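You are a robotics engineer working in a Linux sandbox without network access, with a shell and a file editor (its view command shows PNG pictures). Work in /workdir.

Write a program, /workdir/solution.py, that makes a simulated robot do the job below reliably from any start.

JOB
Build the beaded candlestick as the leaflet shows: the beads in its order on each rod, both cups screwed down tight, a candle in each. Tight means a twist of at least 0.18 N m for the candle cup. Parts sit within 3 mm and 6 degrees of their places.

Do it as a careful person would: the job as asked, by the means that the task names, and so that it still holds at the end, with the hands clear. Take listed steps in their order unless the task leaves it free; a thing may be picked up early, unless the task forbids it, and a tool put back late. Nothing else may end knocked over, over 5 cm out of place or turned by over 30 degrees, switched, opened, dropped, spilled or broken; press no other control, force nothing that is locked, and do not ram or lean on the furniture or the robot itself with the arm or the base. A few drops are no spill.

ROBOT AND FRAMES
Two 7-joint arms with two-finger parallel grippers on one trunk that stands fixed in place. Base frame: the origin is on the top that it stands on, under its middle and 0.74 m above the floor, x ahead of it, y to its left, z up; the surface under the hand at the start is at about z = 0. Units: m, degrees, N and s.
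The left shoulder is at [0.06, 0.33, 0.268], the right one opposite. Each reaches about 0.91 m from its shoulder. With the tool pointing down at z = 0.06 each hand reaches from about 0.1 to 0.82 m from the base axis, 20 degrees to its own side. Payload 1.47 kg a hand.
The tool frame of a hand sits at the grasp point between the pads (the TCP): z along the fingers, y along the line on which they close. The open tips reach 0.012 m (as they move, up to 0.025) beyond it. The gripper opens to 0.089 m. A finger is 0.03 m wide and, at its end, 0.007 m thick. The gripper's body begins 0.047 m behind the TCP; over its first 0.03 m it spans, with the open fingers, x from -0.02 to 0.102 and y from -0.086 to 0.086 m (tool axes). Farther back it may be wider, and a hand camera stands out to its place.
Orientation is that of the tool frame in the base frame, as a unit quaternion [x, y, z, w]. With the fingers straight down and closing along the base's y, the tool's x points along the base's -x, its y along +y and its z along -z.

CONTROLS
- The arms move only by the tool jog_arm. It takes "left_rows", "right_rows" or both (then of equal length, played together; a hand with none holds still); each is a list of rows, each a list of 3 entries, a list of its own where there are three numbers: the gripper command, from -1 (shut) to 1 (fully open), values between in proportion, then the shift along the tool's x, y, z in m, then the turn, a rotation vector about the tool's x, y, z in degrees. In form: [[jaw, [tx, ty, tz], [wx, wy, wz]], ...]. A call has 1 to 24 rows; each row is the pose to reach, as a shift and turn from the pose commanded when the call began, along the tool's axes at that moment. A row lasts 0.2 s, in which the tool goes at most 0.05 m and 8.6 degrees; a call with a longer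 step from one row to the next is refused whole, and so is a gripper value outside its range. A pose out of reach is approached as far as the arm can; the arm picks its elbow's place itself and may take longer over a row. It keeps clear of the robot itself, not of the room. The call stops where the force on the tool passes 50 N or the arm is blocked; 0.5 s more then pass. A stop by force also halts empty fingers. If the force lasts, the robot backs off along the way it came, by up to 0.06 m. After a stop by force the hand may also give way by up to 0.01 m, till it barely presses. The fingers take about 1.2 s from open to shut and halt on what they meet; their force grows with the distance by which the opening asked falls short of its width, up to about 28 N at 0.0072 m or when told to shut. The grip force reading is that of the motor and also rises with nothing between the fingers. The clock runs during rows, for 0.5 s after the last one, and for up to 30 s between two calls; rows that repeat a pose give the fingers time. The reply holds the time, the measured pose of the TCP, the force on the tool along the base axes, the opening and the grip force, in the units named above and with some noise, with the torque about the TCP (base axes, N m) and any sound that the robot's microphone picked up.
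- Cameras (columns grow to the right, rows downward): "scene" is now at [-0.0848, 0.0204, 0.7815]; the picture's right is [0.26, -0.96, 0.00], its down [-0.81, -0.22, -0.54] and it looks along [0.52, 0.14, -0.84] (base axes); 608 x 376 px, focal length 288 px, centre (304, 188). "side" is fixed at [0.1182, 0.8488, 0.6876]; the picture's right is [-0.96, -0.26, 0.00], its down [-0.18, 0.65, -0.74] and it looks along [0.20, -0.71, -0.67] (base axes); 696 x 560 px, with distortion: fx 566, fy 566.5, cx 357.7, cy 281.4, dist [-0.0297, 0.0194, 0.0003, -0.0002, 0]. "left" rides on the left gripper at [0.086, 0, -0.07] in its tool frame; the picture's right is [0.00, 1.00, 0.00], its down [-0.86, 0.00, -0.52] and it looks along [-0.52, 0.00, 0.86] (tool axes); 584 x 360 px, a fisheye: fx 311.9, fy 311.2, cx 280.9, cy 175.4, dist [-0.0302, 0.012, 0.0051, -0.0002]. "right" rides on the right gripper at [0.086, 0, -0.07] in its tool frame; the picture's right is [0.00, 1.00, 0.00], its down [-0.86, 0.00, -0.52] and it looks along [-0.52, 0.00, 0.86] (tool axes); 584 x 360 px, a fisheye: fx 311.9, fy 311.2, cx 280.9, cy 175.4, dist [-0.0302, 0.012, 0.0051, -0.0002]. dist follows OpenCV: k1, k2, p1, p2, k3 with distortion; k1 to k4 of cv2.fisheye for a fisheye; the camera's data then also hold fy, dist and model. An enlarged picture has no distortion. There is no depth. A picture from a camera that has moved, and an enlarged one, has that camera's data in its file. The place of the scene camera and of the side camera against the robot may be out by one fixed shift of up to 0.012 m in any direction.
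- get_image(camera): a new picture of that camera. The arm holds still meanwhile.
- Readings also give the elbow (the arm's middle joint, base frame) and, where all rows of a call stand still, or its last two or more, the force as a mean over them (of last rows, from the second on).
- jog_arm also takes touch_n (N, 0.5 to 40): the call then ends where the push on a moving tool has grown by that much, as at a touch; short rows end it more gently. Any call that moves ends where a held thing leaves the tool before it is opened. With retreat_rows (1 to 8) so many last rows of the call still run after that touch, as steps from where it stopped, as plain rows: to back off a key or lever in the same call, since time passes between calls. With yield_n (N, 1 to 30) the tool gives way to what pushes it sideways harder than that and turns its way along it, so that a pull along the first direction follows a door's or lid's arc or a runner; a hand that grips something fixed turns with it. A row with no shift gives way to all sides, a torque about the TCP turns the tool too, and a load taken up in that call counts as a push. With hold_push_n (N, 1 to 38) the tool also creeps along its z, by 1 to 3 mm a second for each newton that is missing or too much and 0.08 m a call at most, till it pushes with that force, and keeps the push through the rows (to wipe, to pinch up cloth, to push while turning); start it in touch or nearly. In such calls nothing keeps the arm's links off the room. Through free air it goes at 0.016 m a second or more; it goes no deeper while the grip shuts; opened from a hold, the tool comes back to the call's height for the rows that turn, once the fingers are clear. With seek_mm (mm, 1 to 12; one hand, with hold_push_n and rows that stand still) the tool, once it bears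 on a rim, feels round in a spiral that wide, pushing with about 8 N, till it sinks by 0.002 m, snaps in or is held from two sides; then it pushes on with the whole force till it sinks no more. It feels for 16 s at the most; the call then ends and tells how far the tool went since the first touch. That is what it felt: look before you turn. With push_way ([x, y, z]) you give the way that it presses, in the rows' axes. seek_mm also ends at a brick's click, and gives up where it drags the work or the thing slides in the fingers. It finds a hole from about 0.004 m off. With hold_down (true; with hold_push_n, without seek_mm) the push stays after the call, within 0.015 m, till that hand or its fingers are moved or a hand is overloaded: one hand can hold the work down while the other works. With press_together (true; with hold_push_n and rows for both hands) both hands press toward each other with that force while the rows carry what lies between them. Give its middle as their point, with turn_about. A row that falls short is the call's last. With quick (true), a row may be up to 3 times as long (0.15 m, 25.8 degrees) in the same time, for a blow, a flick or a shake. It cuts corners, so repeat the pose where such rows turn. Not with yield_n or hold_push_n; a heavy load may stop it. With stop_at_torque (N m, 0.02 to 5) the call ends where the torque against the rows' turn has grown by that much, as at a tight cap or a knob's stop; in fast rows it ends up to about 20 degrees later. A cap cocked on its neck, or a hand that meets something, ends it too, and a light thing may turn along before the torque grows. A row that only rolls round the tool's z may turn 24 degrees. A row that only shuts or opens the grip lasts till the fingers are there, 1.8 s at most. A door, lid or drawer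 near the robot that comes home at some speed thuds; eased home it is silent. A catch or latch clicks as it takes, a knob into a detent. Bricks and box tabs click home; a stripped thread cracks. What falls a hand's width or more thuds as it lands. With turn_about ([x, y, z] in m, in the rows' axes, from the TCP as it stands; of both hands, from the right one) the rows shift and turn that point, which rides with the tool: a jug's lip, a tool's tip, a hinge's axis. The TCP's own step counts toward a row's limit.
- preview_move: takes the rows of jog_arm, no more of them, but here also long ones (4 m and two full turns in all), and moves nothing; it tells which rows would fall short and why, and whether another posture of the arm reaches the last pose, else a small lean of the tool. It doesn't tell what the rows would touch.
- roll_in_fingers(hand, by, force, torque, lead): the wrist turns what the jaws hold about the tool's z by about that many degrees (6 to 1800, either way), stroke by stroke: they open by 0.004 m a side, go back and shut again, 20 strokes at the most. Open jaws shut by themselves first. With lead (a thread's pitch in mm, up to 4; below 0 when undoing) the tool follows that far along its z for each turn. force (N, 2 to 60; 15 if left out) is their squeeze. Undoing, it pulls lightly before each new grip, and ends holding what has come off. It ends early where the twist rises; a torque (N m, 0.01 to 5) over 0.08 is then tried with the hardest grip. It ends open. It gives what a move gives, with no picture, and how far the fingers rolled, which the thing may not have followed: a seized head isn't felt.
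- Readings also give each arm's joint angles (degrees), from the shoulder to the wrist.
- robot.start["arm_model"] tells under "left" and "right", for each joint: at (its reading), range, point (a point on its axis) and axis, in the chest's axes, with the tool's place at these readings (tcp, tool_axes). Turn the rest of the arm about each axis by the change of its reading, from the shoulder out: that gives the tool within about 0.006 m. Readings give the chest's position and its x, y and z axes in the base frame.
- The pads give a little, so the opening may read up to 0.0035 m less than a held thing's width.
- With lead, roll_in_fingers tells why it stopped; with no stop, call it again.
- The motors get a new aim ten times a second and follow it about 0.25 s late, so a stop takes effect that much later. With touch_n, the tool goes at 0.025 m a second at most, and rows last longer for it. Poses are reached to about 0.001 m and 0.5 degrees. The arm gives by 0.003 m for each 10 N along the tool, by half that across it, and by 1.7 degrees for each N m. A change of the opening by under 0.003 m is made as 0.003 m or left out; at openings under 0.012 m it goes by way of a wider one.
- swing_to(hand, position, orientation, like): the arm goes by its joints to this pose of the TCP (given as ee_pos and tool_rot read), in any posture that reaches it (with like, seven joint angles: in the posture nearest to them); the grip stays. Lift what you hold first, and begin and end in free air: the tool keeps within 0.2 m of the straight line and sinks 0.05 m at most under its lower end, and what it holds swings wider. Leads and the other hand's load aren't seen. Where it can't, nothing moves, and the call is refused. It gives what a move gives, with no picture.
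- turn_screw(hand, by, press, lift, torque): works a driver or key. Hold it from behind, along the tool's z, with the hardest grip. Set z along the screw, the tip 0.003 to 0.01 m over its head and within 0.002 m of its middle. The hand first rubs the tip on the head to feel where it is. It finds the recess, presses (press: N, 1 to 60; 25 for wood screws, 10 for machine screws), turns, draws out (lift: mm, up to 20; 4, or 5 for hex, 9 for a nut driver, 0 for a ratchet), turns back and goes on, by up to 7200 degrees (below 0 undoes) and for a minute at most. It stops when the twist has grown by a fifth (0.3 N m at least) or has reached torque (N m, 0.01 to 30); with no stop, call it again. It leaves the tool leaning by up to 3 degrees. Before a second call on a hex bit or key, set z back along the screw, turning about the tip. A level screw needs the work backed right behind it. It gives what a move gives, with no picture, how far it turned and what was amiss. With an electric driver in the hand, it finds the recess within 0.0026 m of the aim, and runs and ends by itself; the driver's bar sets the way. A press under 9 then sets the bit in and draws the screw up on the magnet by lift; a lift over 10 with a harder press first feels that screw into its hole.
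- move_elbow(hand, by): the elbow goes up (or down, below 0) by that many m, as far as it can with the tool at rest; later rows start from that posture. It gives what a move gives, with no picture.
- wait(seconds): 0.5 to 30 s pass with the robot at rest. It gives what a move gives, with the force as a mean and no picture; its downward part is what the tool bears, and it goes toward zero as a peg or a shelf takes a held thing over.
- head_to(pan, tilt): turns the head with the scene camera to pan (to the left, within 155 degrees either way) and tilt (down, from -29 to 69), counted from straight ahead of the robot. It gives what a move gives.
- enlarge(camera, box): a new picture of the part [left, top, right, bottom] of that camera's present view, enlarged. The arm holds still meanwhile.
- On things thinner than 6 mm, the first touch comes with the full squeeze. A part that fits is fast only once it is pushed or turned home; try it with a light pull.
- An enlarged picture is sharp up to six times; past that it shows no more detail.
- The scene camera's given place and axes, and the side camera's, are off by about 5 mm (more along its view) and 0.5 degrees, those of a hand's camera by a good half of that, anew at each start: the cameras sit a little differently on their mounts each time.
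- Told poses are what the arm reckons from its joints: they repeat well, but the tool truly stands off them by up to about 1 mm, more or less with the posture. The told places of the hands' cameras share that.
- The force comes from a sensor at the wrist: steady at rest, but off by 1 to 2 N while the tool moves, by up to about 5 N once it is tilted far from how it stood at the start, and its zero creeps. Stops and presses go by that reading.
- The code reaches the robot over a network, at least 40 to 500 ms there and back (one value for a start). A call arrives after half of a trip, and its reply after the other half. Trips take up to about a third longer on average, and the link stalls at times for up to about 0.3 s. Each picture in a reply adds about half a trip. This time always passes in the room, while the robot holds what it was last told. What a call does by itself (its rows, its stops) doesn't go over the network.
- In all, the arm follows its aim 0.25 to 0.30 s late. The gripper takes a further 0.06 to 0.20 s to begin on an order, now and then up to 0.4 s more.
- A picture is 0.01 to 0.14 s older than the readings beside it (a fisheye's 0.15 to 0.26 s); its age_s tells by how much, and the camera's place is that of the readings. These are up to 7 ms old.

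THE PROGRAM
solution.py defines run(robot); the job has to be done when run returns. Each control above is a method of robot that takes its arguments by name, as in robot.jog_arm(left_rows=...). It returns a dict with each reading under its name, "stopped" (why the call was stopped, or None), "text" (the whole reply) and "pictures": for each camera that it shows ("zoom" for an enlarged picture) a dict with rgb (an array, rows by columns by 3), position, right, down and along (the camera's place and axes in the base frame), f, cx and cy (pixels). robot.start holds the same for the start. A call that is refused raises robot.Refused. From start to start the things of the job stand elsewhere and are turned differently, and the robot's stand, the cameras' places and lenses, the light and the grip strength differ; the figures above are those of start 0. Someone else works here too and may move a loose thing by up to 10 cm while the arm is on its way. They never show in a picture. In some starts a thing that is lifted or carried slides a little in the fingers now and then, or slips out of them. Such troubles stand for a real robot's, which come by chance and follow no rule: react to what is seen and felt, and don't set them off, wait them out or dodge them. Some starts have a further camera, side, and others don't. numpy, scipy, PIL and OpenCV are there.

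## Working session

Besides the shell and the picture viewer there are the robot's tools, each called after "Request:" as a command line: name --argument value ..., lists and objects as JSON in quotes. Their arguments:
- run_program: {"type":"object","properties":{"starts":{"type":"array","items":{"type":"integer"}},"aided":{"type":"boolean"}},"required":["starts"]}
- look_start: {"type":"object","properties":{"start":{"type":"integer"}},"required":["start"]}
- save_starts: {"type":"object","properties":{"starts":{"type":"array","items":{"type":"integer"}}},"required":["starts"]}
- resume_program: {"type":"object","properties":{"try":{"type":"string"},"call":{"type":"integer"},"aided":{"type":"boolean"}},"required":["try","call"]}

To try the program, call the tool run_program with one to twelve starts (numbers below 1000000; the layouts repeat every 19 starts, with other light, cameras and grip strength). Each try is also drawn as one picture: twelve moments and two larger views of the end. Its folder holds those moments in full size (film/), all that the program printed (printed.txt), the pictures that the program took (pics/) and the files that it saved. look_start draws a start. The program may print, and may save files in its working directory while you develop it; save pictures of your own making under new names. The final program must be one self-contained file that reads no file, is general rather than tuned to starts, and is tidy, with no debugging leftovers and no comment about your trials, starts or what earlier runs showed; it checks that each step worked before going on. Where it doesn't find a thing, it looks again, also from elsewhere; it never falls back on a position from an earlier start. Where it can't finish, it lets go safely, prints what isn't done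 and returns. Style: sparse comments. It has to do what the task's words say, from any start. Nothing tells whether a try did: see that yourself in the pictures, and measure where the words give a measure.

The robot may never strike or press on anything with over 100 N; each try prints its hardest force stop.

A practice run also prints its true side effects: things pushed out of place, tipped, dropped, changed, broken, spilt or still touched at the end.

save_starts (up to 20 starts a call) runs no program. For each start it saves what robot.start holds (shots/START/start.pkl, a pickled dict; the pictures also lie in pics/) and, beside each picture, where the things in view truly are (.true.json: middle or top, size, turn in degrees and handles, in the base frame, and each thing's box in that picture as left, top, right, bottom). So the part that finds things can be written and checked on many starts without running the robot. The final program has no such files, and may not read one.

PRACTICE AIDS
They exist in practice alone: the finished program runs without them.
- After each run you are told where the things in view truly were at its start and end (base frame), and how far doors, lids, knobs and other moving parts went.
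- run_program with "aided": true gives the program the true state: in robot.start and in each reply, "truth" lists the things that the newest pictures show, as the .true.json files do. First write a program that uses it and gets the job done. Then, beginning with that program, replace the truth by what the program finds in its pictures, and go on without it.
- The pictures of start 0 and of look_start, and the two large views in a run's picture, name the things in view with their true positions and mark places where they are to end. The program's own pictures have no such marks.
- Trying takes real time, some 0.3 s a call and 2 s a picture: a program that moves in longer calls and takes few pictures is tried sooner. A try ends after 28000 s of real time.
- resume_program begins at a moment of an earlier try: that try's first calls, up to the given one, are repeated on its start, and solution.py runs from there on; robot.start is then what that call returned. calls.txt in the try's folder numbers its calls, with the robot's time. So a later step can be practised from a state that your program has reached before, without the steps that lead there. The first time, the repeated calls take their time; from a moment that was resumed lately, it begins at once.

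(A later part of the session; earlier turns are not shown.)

```bash
cd /workdir && ls && wc -l src/*.py && cat dev/build.sh && ls dev
```

```text
dev
pics
runs
shots
solution.py
src
start0
view
    11 src/00_head.py
    85 src/10_kin.py
   297 src/20_space.py
   242 src/30_view.py
   126 src/40_shapes.py
   351 src/45_find.py
   134 src/50_rig.py
   121 src/55_world.py
   262 src/60_plan.py
   726 src/70_job.py
  2355 total
#!/bin/bash
cd /workdir; cat src/*.py dev/rec.py dev/common.py ${1:-dev/e.py} > solution.py; python3 -c "import ast;ast.parse(open('solution.py').read())"
boards.pkl
build.sh
cap.py
common.py
e.py
e_cup2.py
e_self.py
e_self2.py
e_self3.py
e_stack.py
e_surv2.py
e_survey.py
e_tight.py
ed.py
fing.py
geo.py
lg.sh
mont.py
offs.pkl
offs015.pkl
offs17.pkl
rec.py
sheet.py
show.py
src.py
sv.py
t.py
t10.py
t11.py
t12.py
t13.py
t14.py
t15.py
t16.py
t17.py
t18.py
t19.py
t2.py
t20.py
t21.py
t22.py
t23.py
t24.py
t25.py
t26.py
t27.py
t3.py
t30.py
t31.py
t32.py
t33.py
t34.py
t35.py
t36.py
t37.py
t38.py
t39.py
t4.py
t40.py
t41.py
t42.py
t43.py
t44.py
t45.py
t46.py
t47.py
t48.py
t49.py
t5.py
t6.py
t7.py
t8.py
t9.py
tr.py
truth.py
wj.py
world0.pkl
world1.pkl
world2.pkl
world3.pkl
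world4.pkl
world5.pkl
world6.pkl
world7.pkl
world8.pkl
world9.pkl
worlds.pkl
xlib.py
```

```bash
cd /workdir && cat src/00_head.py src/10_kin.py src/20_space.py
```

```text
import copy
import math
from collections import namedtuple
from contextlib import suppress
from functools import cache, reduce
from itertools import product

import cv2
import numpy as np
from scipy.spatial.transform import Rotation

# ---------------------------------------------------------------- arm geometry

SHOULDER = {"left": np.array([0.06, 0.33, 0.268]), "right": np.array([0.06, -0.33, 0.268])}
JOINT_SIGN = {"left": np.array([-1, 1, -1, 1, -1, 1, -1]), "right": np.ones(7)}
JOINT_LOW = np.radians([-175, -116, -175, -3, -175, -95, -175])
JOINT_HIGH = np.radians([175, 118, 175, 181, 175, 178, 175])
EASY_LOW = np.radians([-166, -66, -85, 25, -76, 18, -170])
EASY_HIGH = np.radians([166, 85, 85, 166, 76, 165, 170])
ELBOW_BACK = -0.13
UPPER_ARM = np.array([0.0525, 0, 0.293])
FOREARM = np.array([-0.0775, 0, 0.3425])
WRIST = np.array([-0.076, 0, 0.247])
HALF_TURN = np.diag([-1.0, -1.0, 1.0])
UP = np.array([0.0, 0.0, 1.0])


def unit(v):
    v = np.asarray(v, float)
    return v / np.maximum(np.linalg.norm(v, axis=-1, keepdims=True), 1e-12)


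def about(axis, angle):
    c, s = np.cos(angle), np.sin(angle)
    i, j = (axis + 1) % 3, (axis + 2) % 3
    R = np.zeros(np.shape(angle) + (3, 3))
    R[..., axis, axis] = 1
    R[..., i, i], R[..., j, j], R[..., j, i], R[..., i, j] = c, c, s, -s
    return R


def frame_on(axis):
    """Axes whose z is the given one."""
    x = unit(np.cross(axis, (0.31, 0.95, 0.07)))
    return np.stack([x, np.cross(axis, x), axis], -1)


def tool_down(yaw, tilt=0.0):
    """Fingers down, the camera looking toward yaw; a tilt above zero lowers the camera."""
    return about(2, np.radians(yaw)) @ np.diag([-1.0, 1.0, -1.0]) @ about(1, -np.radians(tilt))


def link_frames(hand, q):
    """Origins and axes of links 1 to 6 and of the tool, for postures q (n by 7, radians)."""
    q = np.atleast_2d(q) * JOINT_SIGN[hand]
    R = [about(2, q[:, 0])]
    for k in range(1, 7):
        R.append(R[-1] @ about(1 if k % 2 else 2, q[:, k]))
    shoulder = np.broadcast_to(SHOULDER[hand], (len(q), 3))
    elbow = shoulder + R[2] @ UPPER_ARM
    wrist = elbow + R[3] @ FOREARM
    R[6] = R[6] @ HALF_TURN
    return [shoulder, shoulder, elbow, elbow, wrist, wrist, wrist + R[5] @ WRIST], R


def postures(hand, p, R, step=4.0):
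    """The easy postures that reach a tool pose, sampled along the last joint."""
    q7 = np.tile(np.radians(np.arange(-174, 174.1, step)), 2)
    side = np.repeat([1, -1], len(q7) // 2)
    R6 = R @ HALF_TURN @ about(2, -q7)
    d = p - R6 @ WRIST - SHOULDER[hand]
    a, b = np.linalg.norm(UPPER_ARM), np.linalg.norm(FOREARM)
    bend = ((d * d).sum(1) - a * a - b * b) / (2 * a * b)
    q4 = math.atan2(UPPER_ARM[0], UPPER_ARM[2]) - math.atan2(FOREARM[0], FOREARM[2]) + np.arccos(np.clip(bend, -1, 1))
    fold = about(1, q4)
    w = unit(UPPER_ARM + fold @ FOREARM)
    along = (fold[:, :, 2] * w).sum(1)
    e = fold[:, :, 2] - along[:, None] * w
    d, y6 = unit(d), R6[:, :, 1]
    y_along = (y6 * d).sum(1)
    e1 = y6 - y_along[:, None] * d
    c = -along * y_along / np.maximum(np.linalg.norm(e, axis=1) * np.linalg.norm(e1, axis=1), 1e-9)
    valid = (np.abs(bend) < 1) & (np.abs(c) < 1)
    c, e, e1 = np.clip(c, -1, 1), unit(e), unit(e1)
    f = c[:, None] * e1 + (side * np.sqrt(1 - c * c))[:, None] * np.cross(d, e1)
    R3 = np.stack([d, f, np.cross(d, f)], 2) @ np.stack([w, e, np.cross(w, e)], 1)
    M = (R3 @ fold).transpose(0, 2, 1) @ R6
    q5, q6 = np.arctan2(-M[:, 0, 1], M[:, 1, 1]), np.arctan2(-M[:, 2, 0], M[:, 2, 2])
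    found = []
    for s in (1, -1):
        q1 = np.arctan2(s * R3[:, 1, 2], s * R3[:, 0, 2])
        q3 = np.arctan2(s * R3[:, 2, 1], -s * R3[:, 2, 0])
        q2 = s * np.arccos(np.clip(R3[:, 2, 2], -1, 1))
        found.append(np.stack([q1, q2, q3, q4, q5, q6, q7], 1)[valid])
    q = np.concatenate(found) * JOINT_SIGN[hand]
    return q[((q > EASY_LOW) & (q < EASY_HIGH)).all(1)]


# ---------------------------------------------------------------- free space

# link, x, y, z, radius; the left arm mirrors y
LINK_BALLS = np.array([
    (0, 0, 0, -0.07, 0.05), (0, 0, 0, 0, 0.052),
    (1, 0, 0.075, 0, 0.05), (1, 0, 0.08, 0.06, 0.05), (1, 0, 0.07, 0.12, 0.052), (1, 0, 0, 0.14, 0.05),
    (2, -0.0525, 0, -0.10, 0.048), (2, -0.035, 0.015, -0.06, 0.048), (2, 0, 0.045, 0, 0.048), (2, 0, 0, 0, 0.046),
    (3, 0, -0.05, 0, 0.046), (3, -0.04, -0.06, 0.02, 0.046), (3, -0.0775, -0.04, 0.05, 0.048),
    (3, -0.0775, 0, 0.11, 0.046), (3, -0.0775, 0, 0.17, 0.046),
    (4, 0, 0, -0.13, 0.044), (4, 0, -0.04, -0.09, 0.04), (4, 0, -0.065, -0.045, 0.04), (4, 0, -0.06, 0, 0.043),
    (5, 0, 0, 0, 0.043), (5, -0.076, 0, -0.012, 0.046), (5, -0.076, 0, 0.045, 0.041), (5, -0.035, 0, 0.02, 0.04),
])
BALL_LINK = LINK_BALLS[:, 0].astype(int)
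TRUNK_BALLS = np.array(
    [(0.06, y, z, 0.051) for y in (0.33, -0.33) for z in np.arange(0.02, 0.19, 0.027)]
    + [(0.06 + 0.054 * math.cos(a), y + 0.054 * math.sin(a), 0.002, 0.011)
       for y in (0.33, -0.33) for a in np.arange(0, 6.28, 0.2)]
    + [(-0.02, 0.33, 0.04, 0.04), (-0.02, -0.33, 0.04, 0.04)]
    + [(0, 0, 0.01, 0.048), (0, 0, 0.045, 0.05), (0.02, 0, 0.1, 0.04), (-0.03, 0, 0.1, 0.04), (-0.09, 0, 0.1, 0.04)]
    + [(-0.02 - 0.16 * (z - 0.1), 0, z, 0.035) for z in np.arange(0.14, 0.75, 0.04)]
    + [(-0.1, 0, 0.8, 0.09)])
CORNERS = np.array([(x, y, z) for x in (-1, 1) for y in (-1, 1) for z in (-1, 1)], float)
FULL_OPEN = 0.089
PAD_HALF = 0.016


def tip_reach(width):
    """How far the finger tips stand beyond the TCP at an opening."""
    return math.sqrt(0.055 ** 2 - ((width - 0.018) / 2) ** 2) - 0.0299


def hand_boxes(width, shut_to=None):
    """Middles and half sizes of boxes round the hand; the first two are the pads, swept down to shut_to."""
    inner = width if shut_to is None else shut_to
    tip, back, w = max(tip_reach(width), tip_reach(inner)), tip_reach(width), width / 2
    finger = [
        (-PAD_HALF, PAD_HALF, inner / 2, w + 0.007, back - 0.042, tip),
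        (-0.0095, 0.0095, inner / 2 + 0.007, w + 0.0145, back - 0.052, tip - 0.008),
        (-0.014, 0.014, min(inner / 2 + 0.002, 0.014), w + 0.016, -0.05, tip - 0.041),
        (-0.008, 0.008, inner / 2 + 0.012, w + 0.032, back - 0.075, tip - 0.051),
        (-0.008, 0.008, 0.045, min(w + 0.051, 0.087), back - 0.1, tip - 0.062),
    ]
    boxes = [(x0, x1, s * y0, s * y1, z0, z1) for x0, x1, y0, y1, z0, z1 in finger for s in (1, -1)] + [
        (-0.026, 0.026, -0.051, 0.051, -0.08, -0.047), (-0.036, 0.036, -0.05, 0.05, -0.18, -0.08),
        (-0.054, -0.026, -0.016, 0.016, -0.114, -0.077), (0.073, 0.107, -0.021, 0.021, -0.094, -0.058),
        (0.03, 0.08, -0.008, 0.008, -0.12, -0.078),
    ]
    boxes = np.array(boxes).reshape(-1, 3, 2)
    return boxes.mean(2), np.abs(boxes[..., 1] - boxes[..., 0]) / 2


# The robot's own guard halts a hand well short of the shoulder posts: rings of balls (x, radius, ball, height).
GUARD_RINGS = ([(0.075, 0.0722, 0.004, 0.04)] + [(0.075, 0.0715, 0.016, z) for z in (0.055, 0.07, 0.085)]
               + [(0.065, 0.07, 0.023, z) for z in (0.1, 0.125, 0.15, 0.175)])
GUARDED_POSTS = np.array([(x + (r - ball) * math.cos(a), y + (r - ball) * math.sin(a), z, ball)
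                          for (x, r, ball, z), y in product(GUARD_RINGS, (0.33, -0.33)) for a in np.arange(-2.1, 2.11, 14 * ball)])
FEET = np.array([(0.06, 0.33, 0), (0.06, -0.33, 0), (-0.03, 0, 0)])


def as_balls(points, radius):
    return np.column_stack([points, np.full(len(points), radius)])


def box_corners(boxes):
    return (boxes[0][:, None] + CORNERS * boxes[1][:, None]).reshape(-1, 3)


def box_distance(coordinates, middle, half):
    """Signed distance to a box; the coordinates run along the first axis."""
    d = [np.abs(c - m) - h for c, m, h in zip(coordinates, middle, half)]
    return np.sqrt(sum(np.maximum(v, 0) ** 2 for v in d)) + np.minimum(reduce(np.maximum, d), 0)


def boxes_to_balls(p, R, boxes, balls):
    """Least gap between the hand's boxes at n poses and balls (m by 4, or n by m by 4)."""
    gap = np.full(len(p), 1.0)
    if balls.shape[-2]:
        local = np.ascontiguousarray(np.moveaxis((balls[..., :3] - p[:, None]) @ R, -1, 0), np.float32)
        distance = reduce(np.minimum, (box_distance(local, *box) for box in zip(*np.float32(boxes))))
        gap = (distance - balls[..., 3]).min(1)
    return gap


def ball_gaps(a, b):
    """Least gap between two sets of balls, for each of n postures."""
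    if not b.shape[-2]:
        return np.full(len(a), 1.0)
    d = np.sqrt(sum((a[:, :, None, k] - b[..., None, :, k]) ** 2 for k in range(3)))
    return (d - a[:, :, None, 3] - b[..., None, :, 3]).min((1, 2))


def arm_balls(hand, origins, axes):
    centres = LINK_BALLS[:, 1:4] * (1, 1 if hand == "right" else -1, 1)
    at = np.stack([origins[k] + axes[k] @ c for k, c in zip(BALL_LINK, centres)], 1)
    return np.concatenate([at, np.broadcast_to(LINK_BALLS[:, 4:], at.shape[:2] + (1,))], 2)


def whole_arm_balls(hand, q, width):
    origins, axes = link_frames(hand, q)
    local = [(0, 0, z, 0.052) for z in (-0.08, -0.12, -0.16)] + [(0.09, 0, -0.076, 0.03), (0.055, 0, -0.1, 0.02)]
    for s in (1, -1):
        local += [(0, s * (width / 2 + 0.005), z, 0.022) for z in (0.008, -0.02)] + [(0, s * 0.058, -0.06, 0.032)]
    local = np.array(local)
    hand_balls = np.column_stack([origins[6][0] + local[:, :3] @ axes[6][0].T, local[:, 3]])
    return np.vstack([arm_balls(hand, origins, axes)[0], hand_balls])


class Slab:
    """A flat box on the table: a parts board or the candlestick's base plate."""

    def __init__(self, middle, yaw, half, top):
        self.middle, self.yaw, self.half, self.top = np.array(middle, float), yaw, np.array(half, float), top

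    def local(self, points):
        return (points[..., :2] - self.middle) @ about(2, self.yaw)[:2, :2]

    def world(self, xy, z):
        xy = self.middle + np.asarray(xy) @ about(2, self.yaw)[:2, :2].T
        return np.concatenate([xy, np.full(xy.shape[:-1] + (1,), z)], -1)

    def outside(self, points):
        return box_distance(np.moveaxis(self.local(points), -1, 0), (0, 0), self.half)

    def gap(self, points, wider=0.0):
        a, b = self.outside(points) - wider, points[..., 2] - self.top
        return np.hypot(np.maximum(a, 0), np.maximum(b, 0)) + np.minimum(np.maximum(a, b), 0)

    def rim(self, spacing):
        """Points along the top's edges, and the edges' directions."""
        corners = self.world(self.half * [(1, 1), (-1, 1), (-1, -1), (1, -1)], self.top)
        points, ways = [], []
        for a, b in zip(corners, np.roll(corners, -1, 0)):
            t = np.linspace(0, 1, int(np.linalg.norm(b - a) / spacing) + 1, endpoint=False)[:, None]
            points.append(a + t * (b - a))
            ways.append(unit(b - a) + 0 * t)
        return np.vstack(points), np.vstack(ways)


class Room:
    """The walls, the shelf over the back of the table and the leaflet's stand, placed by its front edge's middle."""

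    SHELF_DEPTH, SHELF_Z = 0.265, 0.645
    LEAFLET_HALF, LEAFLET_RISE = 0.209, np.array([0.152, 0, 0.268])

    def __init__(self, side_wall, back_wall, leaflet, leaflet_yaw=0.0):
        self.side_wall, self.back_wall = side_wall, back_wall
        self.leaflet, self.leaflet_yaw = np.array(leaflet), leaflet_yaw

    def leaflet_gap(self, points):
        x, y, z = np.moveaxis((points - self.leaflet) @ about(2, self.leaflet_yaw), -1, 0)
        back, _, up = unit(self.LEAFLET_RISE)
        return np.maximum(np.maximum(z * back - x * up, z - self.LEAFLET_RISE[2]), np.abs(y) - self.LEAFLET_HALF)

    def gap(self, points):
        x, y, z = np.moveaxis(points, -1, 0)
        shelf = np.maximum(self.back_wall - self.SHELF_DEPTH - x, self.SHELF_Z - z)
        brackets = np.maximum(self.back_wall - 0.04 - x, 0.45 - z)
        far_end = np.maximum(self.side_wall + 1.25 - y, z - 0.12)
        return np.minimum.reduce([y - self.side_wall, self.back_wall - x, shelf, brackets, far_end,
                                  self.leaflet_gap(points)])


class Space:
    """What one arm has to keep clear of."""

    def __init__(self, hand, room, slabs, things, other_arm):
        self.hand, self.room, self.slabs, self.things = hand, room, slabs, things
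        self.robot = np.vstack([TRUNK_BALLS, other_arm])
        self.solid = np.vstack([things, self.robot + (0, 0, 0, 0.006)])
        self.guarded = np.vstack([GUARDED_POSTS, other_arm + (0, 0, 0, 0.02)])
        own = np.hypot(*(self.robot[:, :2] - SHOULDER[hand][:2]).T) < 0.09
        self.foreign = self.robot[~(own & (self.robot[:, 2] < 0.2))]
        tall = things[things[:, 2] + things[:, 3] > 0.05]
        self.tall = tall[np.unique(np.round(tall[:, :3] / 0.012), axis=0, return_index=True)[1]]

    def ground_gap(self, points):
        return np.min([points[..., 2]] + [slab.gap(points, 0.0015) for slab in self.slabs], 0)

    def hand_gap(self, p, R, boxes, sink=0.0):
        """Gap between the hand at n poses and everything but its own arm; the ground counts as lower by sink."""
        corners = p[:, None] + box_corners(boxes) @ np.swapaxes(R, -1, -2)
        gap = np.minimum(self.ground_gap(corners) + sink, self.room.gap(corners) - 0.005).min(1)
        low, high, R = corners.min(1), corners.max(1), np.broadcast_to(R, (len(p), 3, 3))
        for start, (balls, spare) in product(range(0, len(p), 24), ((self.solid, 0), (self.guarded, 0.007))):
            part, reach = slice(start, start + 24), balls[:, 3:] + 0.03
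            near = ((balls[:, :3] + reach > low[part].min(0)) & (balls[:, :3] - reach < high[part].max(0))).all(1)
            apart = boxes_to_balls(p[part], R[part], boxes, balls[near])
            gap[part] = np.minimum(gap[part], apart + spare * np.sign(apart))
        return np.minimum(gap, 0.03)

    def arm_gap(self, q, boxes):
        """Gap between the links at n postures and everything, the arm's own hand included."""
        origins, axes = link_frames(self.hand, q)
        balls = arm_balls(self.hand, origins, axes)
        moving, far = balls[:, BALL_LINK >= 1], balls[:, BALL_LINK >= 3]
        gap = (np.minimum(self.room.gap(moving[..., :3]), moving[..., 2] - 0.04) - moving[..., 3]).min(1) - 0.01
        return np.minimum.reduce([
            gap, ball_gaps(moving, self.foreign) - 0.01, ball_gaps(far, self.robot), ball_gaps(far, self.tall) - 0.015,
            ball_gaps(balls[:, BALL_LINK >= 4], balls[:, BALL_LINK <= 1]),
            boxes_to_balls(origins[6], axes[6], boxes, balls[:, BALL_LINK <= 3]) - 0.014])

    def path_gap(self, q, boxes):
        origins, axes = link_frames(self.hand, q)
        return np.minimum(self.arm_gap(q, boxes) + 0.008, self.hand_gap(origins[6], axes[6], boxes))


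def jacobian(hand, q):
    origins, axes = link_frames(hand, q)
    spin = np.stack([axes[k][:, :, 1 if k % 2 else 2] for k in range(7)], 1) * JOINT_SIGN[hand][:, None]
    lever = origins[6][:, None] - np.stack(origins, 1)
    return np.concatenate([np.cross(spin, lever), 0.3 * spin], 2).transpose(0, 2, 1), origins[6], axes[6]


def follow_line(space, q, p, R, boxes):
    """The posture in which a straight move of the tool to p, R ends, and the share of the way that the arm has clear."""
    _, (p0,), (R0,) = jacobian(space.hand, q)
    turn = Rotation.from_matrix(R @ R0.T).as_rotvec()
    steps = int(max(np.linalg.norm(p - p0) / 0.015, np.linalg.norm(turn) / 0.1)) + 1
    path = [q]
    for t in np.arange(1, steps + 1) / steps:
        aim = Rotation.from_rotvec(turn * t).as_matrix() @ R0
        for _ in range(2):
            (J,), (at,), (axes,) = jacobian(space.hand, q)
            error = np.r_[p0 + t * (p - p0) - at, 0.3 * Rotation.from_matrix(aim @ axes.T).as_rotvec()]
            q = q + J.T @ np.linalg.solve(J @ J.T + 1e-5 * np.eye(6), error)
        if np.abs(error).max() > 0.003 or (q < JOINT_LOW + 0.07).any() or (q > JOINT_HIGH - 0.07).any():
            break
        path.append(q)
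    gap = space.arm_gap(np.array(path), boxes)
    last = np.cumprod(gap > min(0.003, gap[0] - 0.001)).sum() - 1
    return path[last], last / steps


def ranked_postures(space, p, R, boxes, near):
    """A few clear and unlike postures for a tool pose with their costs, the best first."""
    q = postures(space.hand, p, R, 6.0)
    elbow = link_frames(space.hand, q)[0][2]
    q, behind = q[elbow[:, 2] > 0.3], ELBOW_BACK - elbow[elbow[:, 2] > 0.3, 0]
    if not len(q):
        return q, np.zeros(0)
    slack = np.minimum(q - EASY_LOW, EASY_HIGH - q)
    agility = np.linalg.svd(jacobian(space.hand, q)[0], compute_uv=False)[:, -1]
    cost = (np.abs(q - near) @ (0.15, 0.15, 0.15, 0.1, 0.12, 0.1, 0.05) + 0.15 * np.abs(q[:, [2, 4]]).sum(1)
            + 2 * np.maximum(0.25 - slack, 0).sum(1) + 20 * np.maximum(0.07 - agility, 0) + 30 * np.maximum(behind, 0))
    order = np.argsort(cost)[:60]
    order = order[agility[order] > 0.025]
    q, cost = q[order], cost[order]
    if not len(q):
        return q, cost
    gap = space.arm_gap(q, boxes)
    cost = cost + 30 * np.maximum(0.03 - gap, 0)
    order = []
    for i in np.argsort(cost):
        if gap[i] > 0.004 and len(order) < 6 and (np.abs(q[order] - q[i]).max(1) > 0.25).all():
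            order.append(i)
    return q[order], cost[order]


def joint_route(space, start, goal, boxes, rng):
    """Postures from start to goal that are joined by clear straight lines of the joints, or None."""
    ends = space.path_gap(np.array([start, goal]), boxes)

    def clear(a, b):
        q = np.linspace(a, b, int(np.abs(b - a).max() / 0.06) + 2)
        need = np.minimum.reduce([np.full(len(q), 0.022)] + [
            gap - 0.002 + 0.03 * np.abs(q - end).max(1) for gap, end in zip(ends, (start, goal))])
        return all((space.path_gap(q[i::4], boxes) >= need[i::4]).all() for i in range(min(4, len(q))))

    if clear(start, goal):
        return [start, goal]
    trees = [[(start, None)], [(goal, None)]]
    for attempt in range(500):
        grow, other = trees[attempt % 2], trees[1 - attempt % 2]
        spread = min(0.25 + attempt / 120, 1.3)
        aim = np.clip(start + rng.random() * (goal - start) + rng.normal(0, spread, 7), EASY_LOW, EASY_HIGH)
        parent = min(grow, key=lambda node: np.linalg.norm(node[0] - aim))
        aim = parent[0] + (aim - parent[0]) * min(1, 1.0 / np.abs(aim - parent[0]).max())
        origins = link_frames(space.hand, aim)[0]
        if origins[6][0, 2] > 0.55 or origins[2][0, 0] < ELBOW_BACK - 0.0001 * attempt or not clear(parent[0], aim):
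            continue
        grow.append((aim, parent))
        link = min(other, key=lambda node: np.linalg.norm(node[0] - aim))
        if clear(aim, link[0]):
            route = []
            for node in (grow[-1], link) if attempt % 2 == 0 else (link, grow[-1]):
                route.reverse()
                while node:
                    route.append(node[0])
                    node = node[1]
            short = [0]
            while short[-1] < len(route) - 1:
                i = short[-1]
                short.append(next(j for j in range(len(route) - 1, i, -1) if j == i + 1 or clear(route[i], route[j])))
            return [route[i] for i in short]
    return None
```

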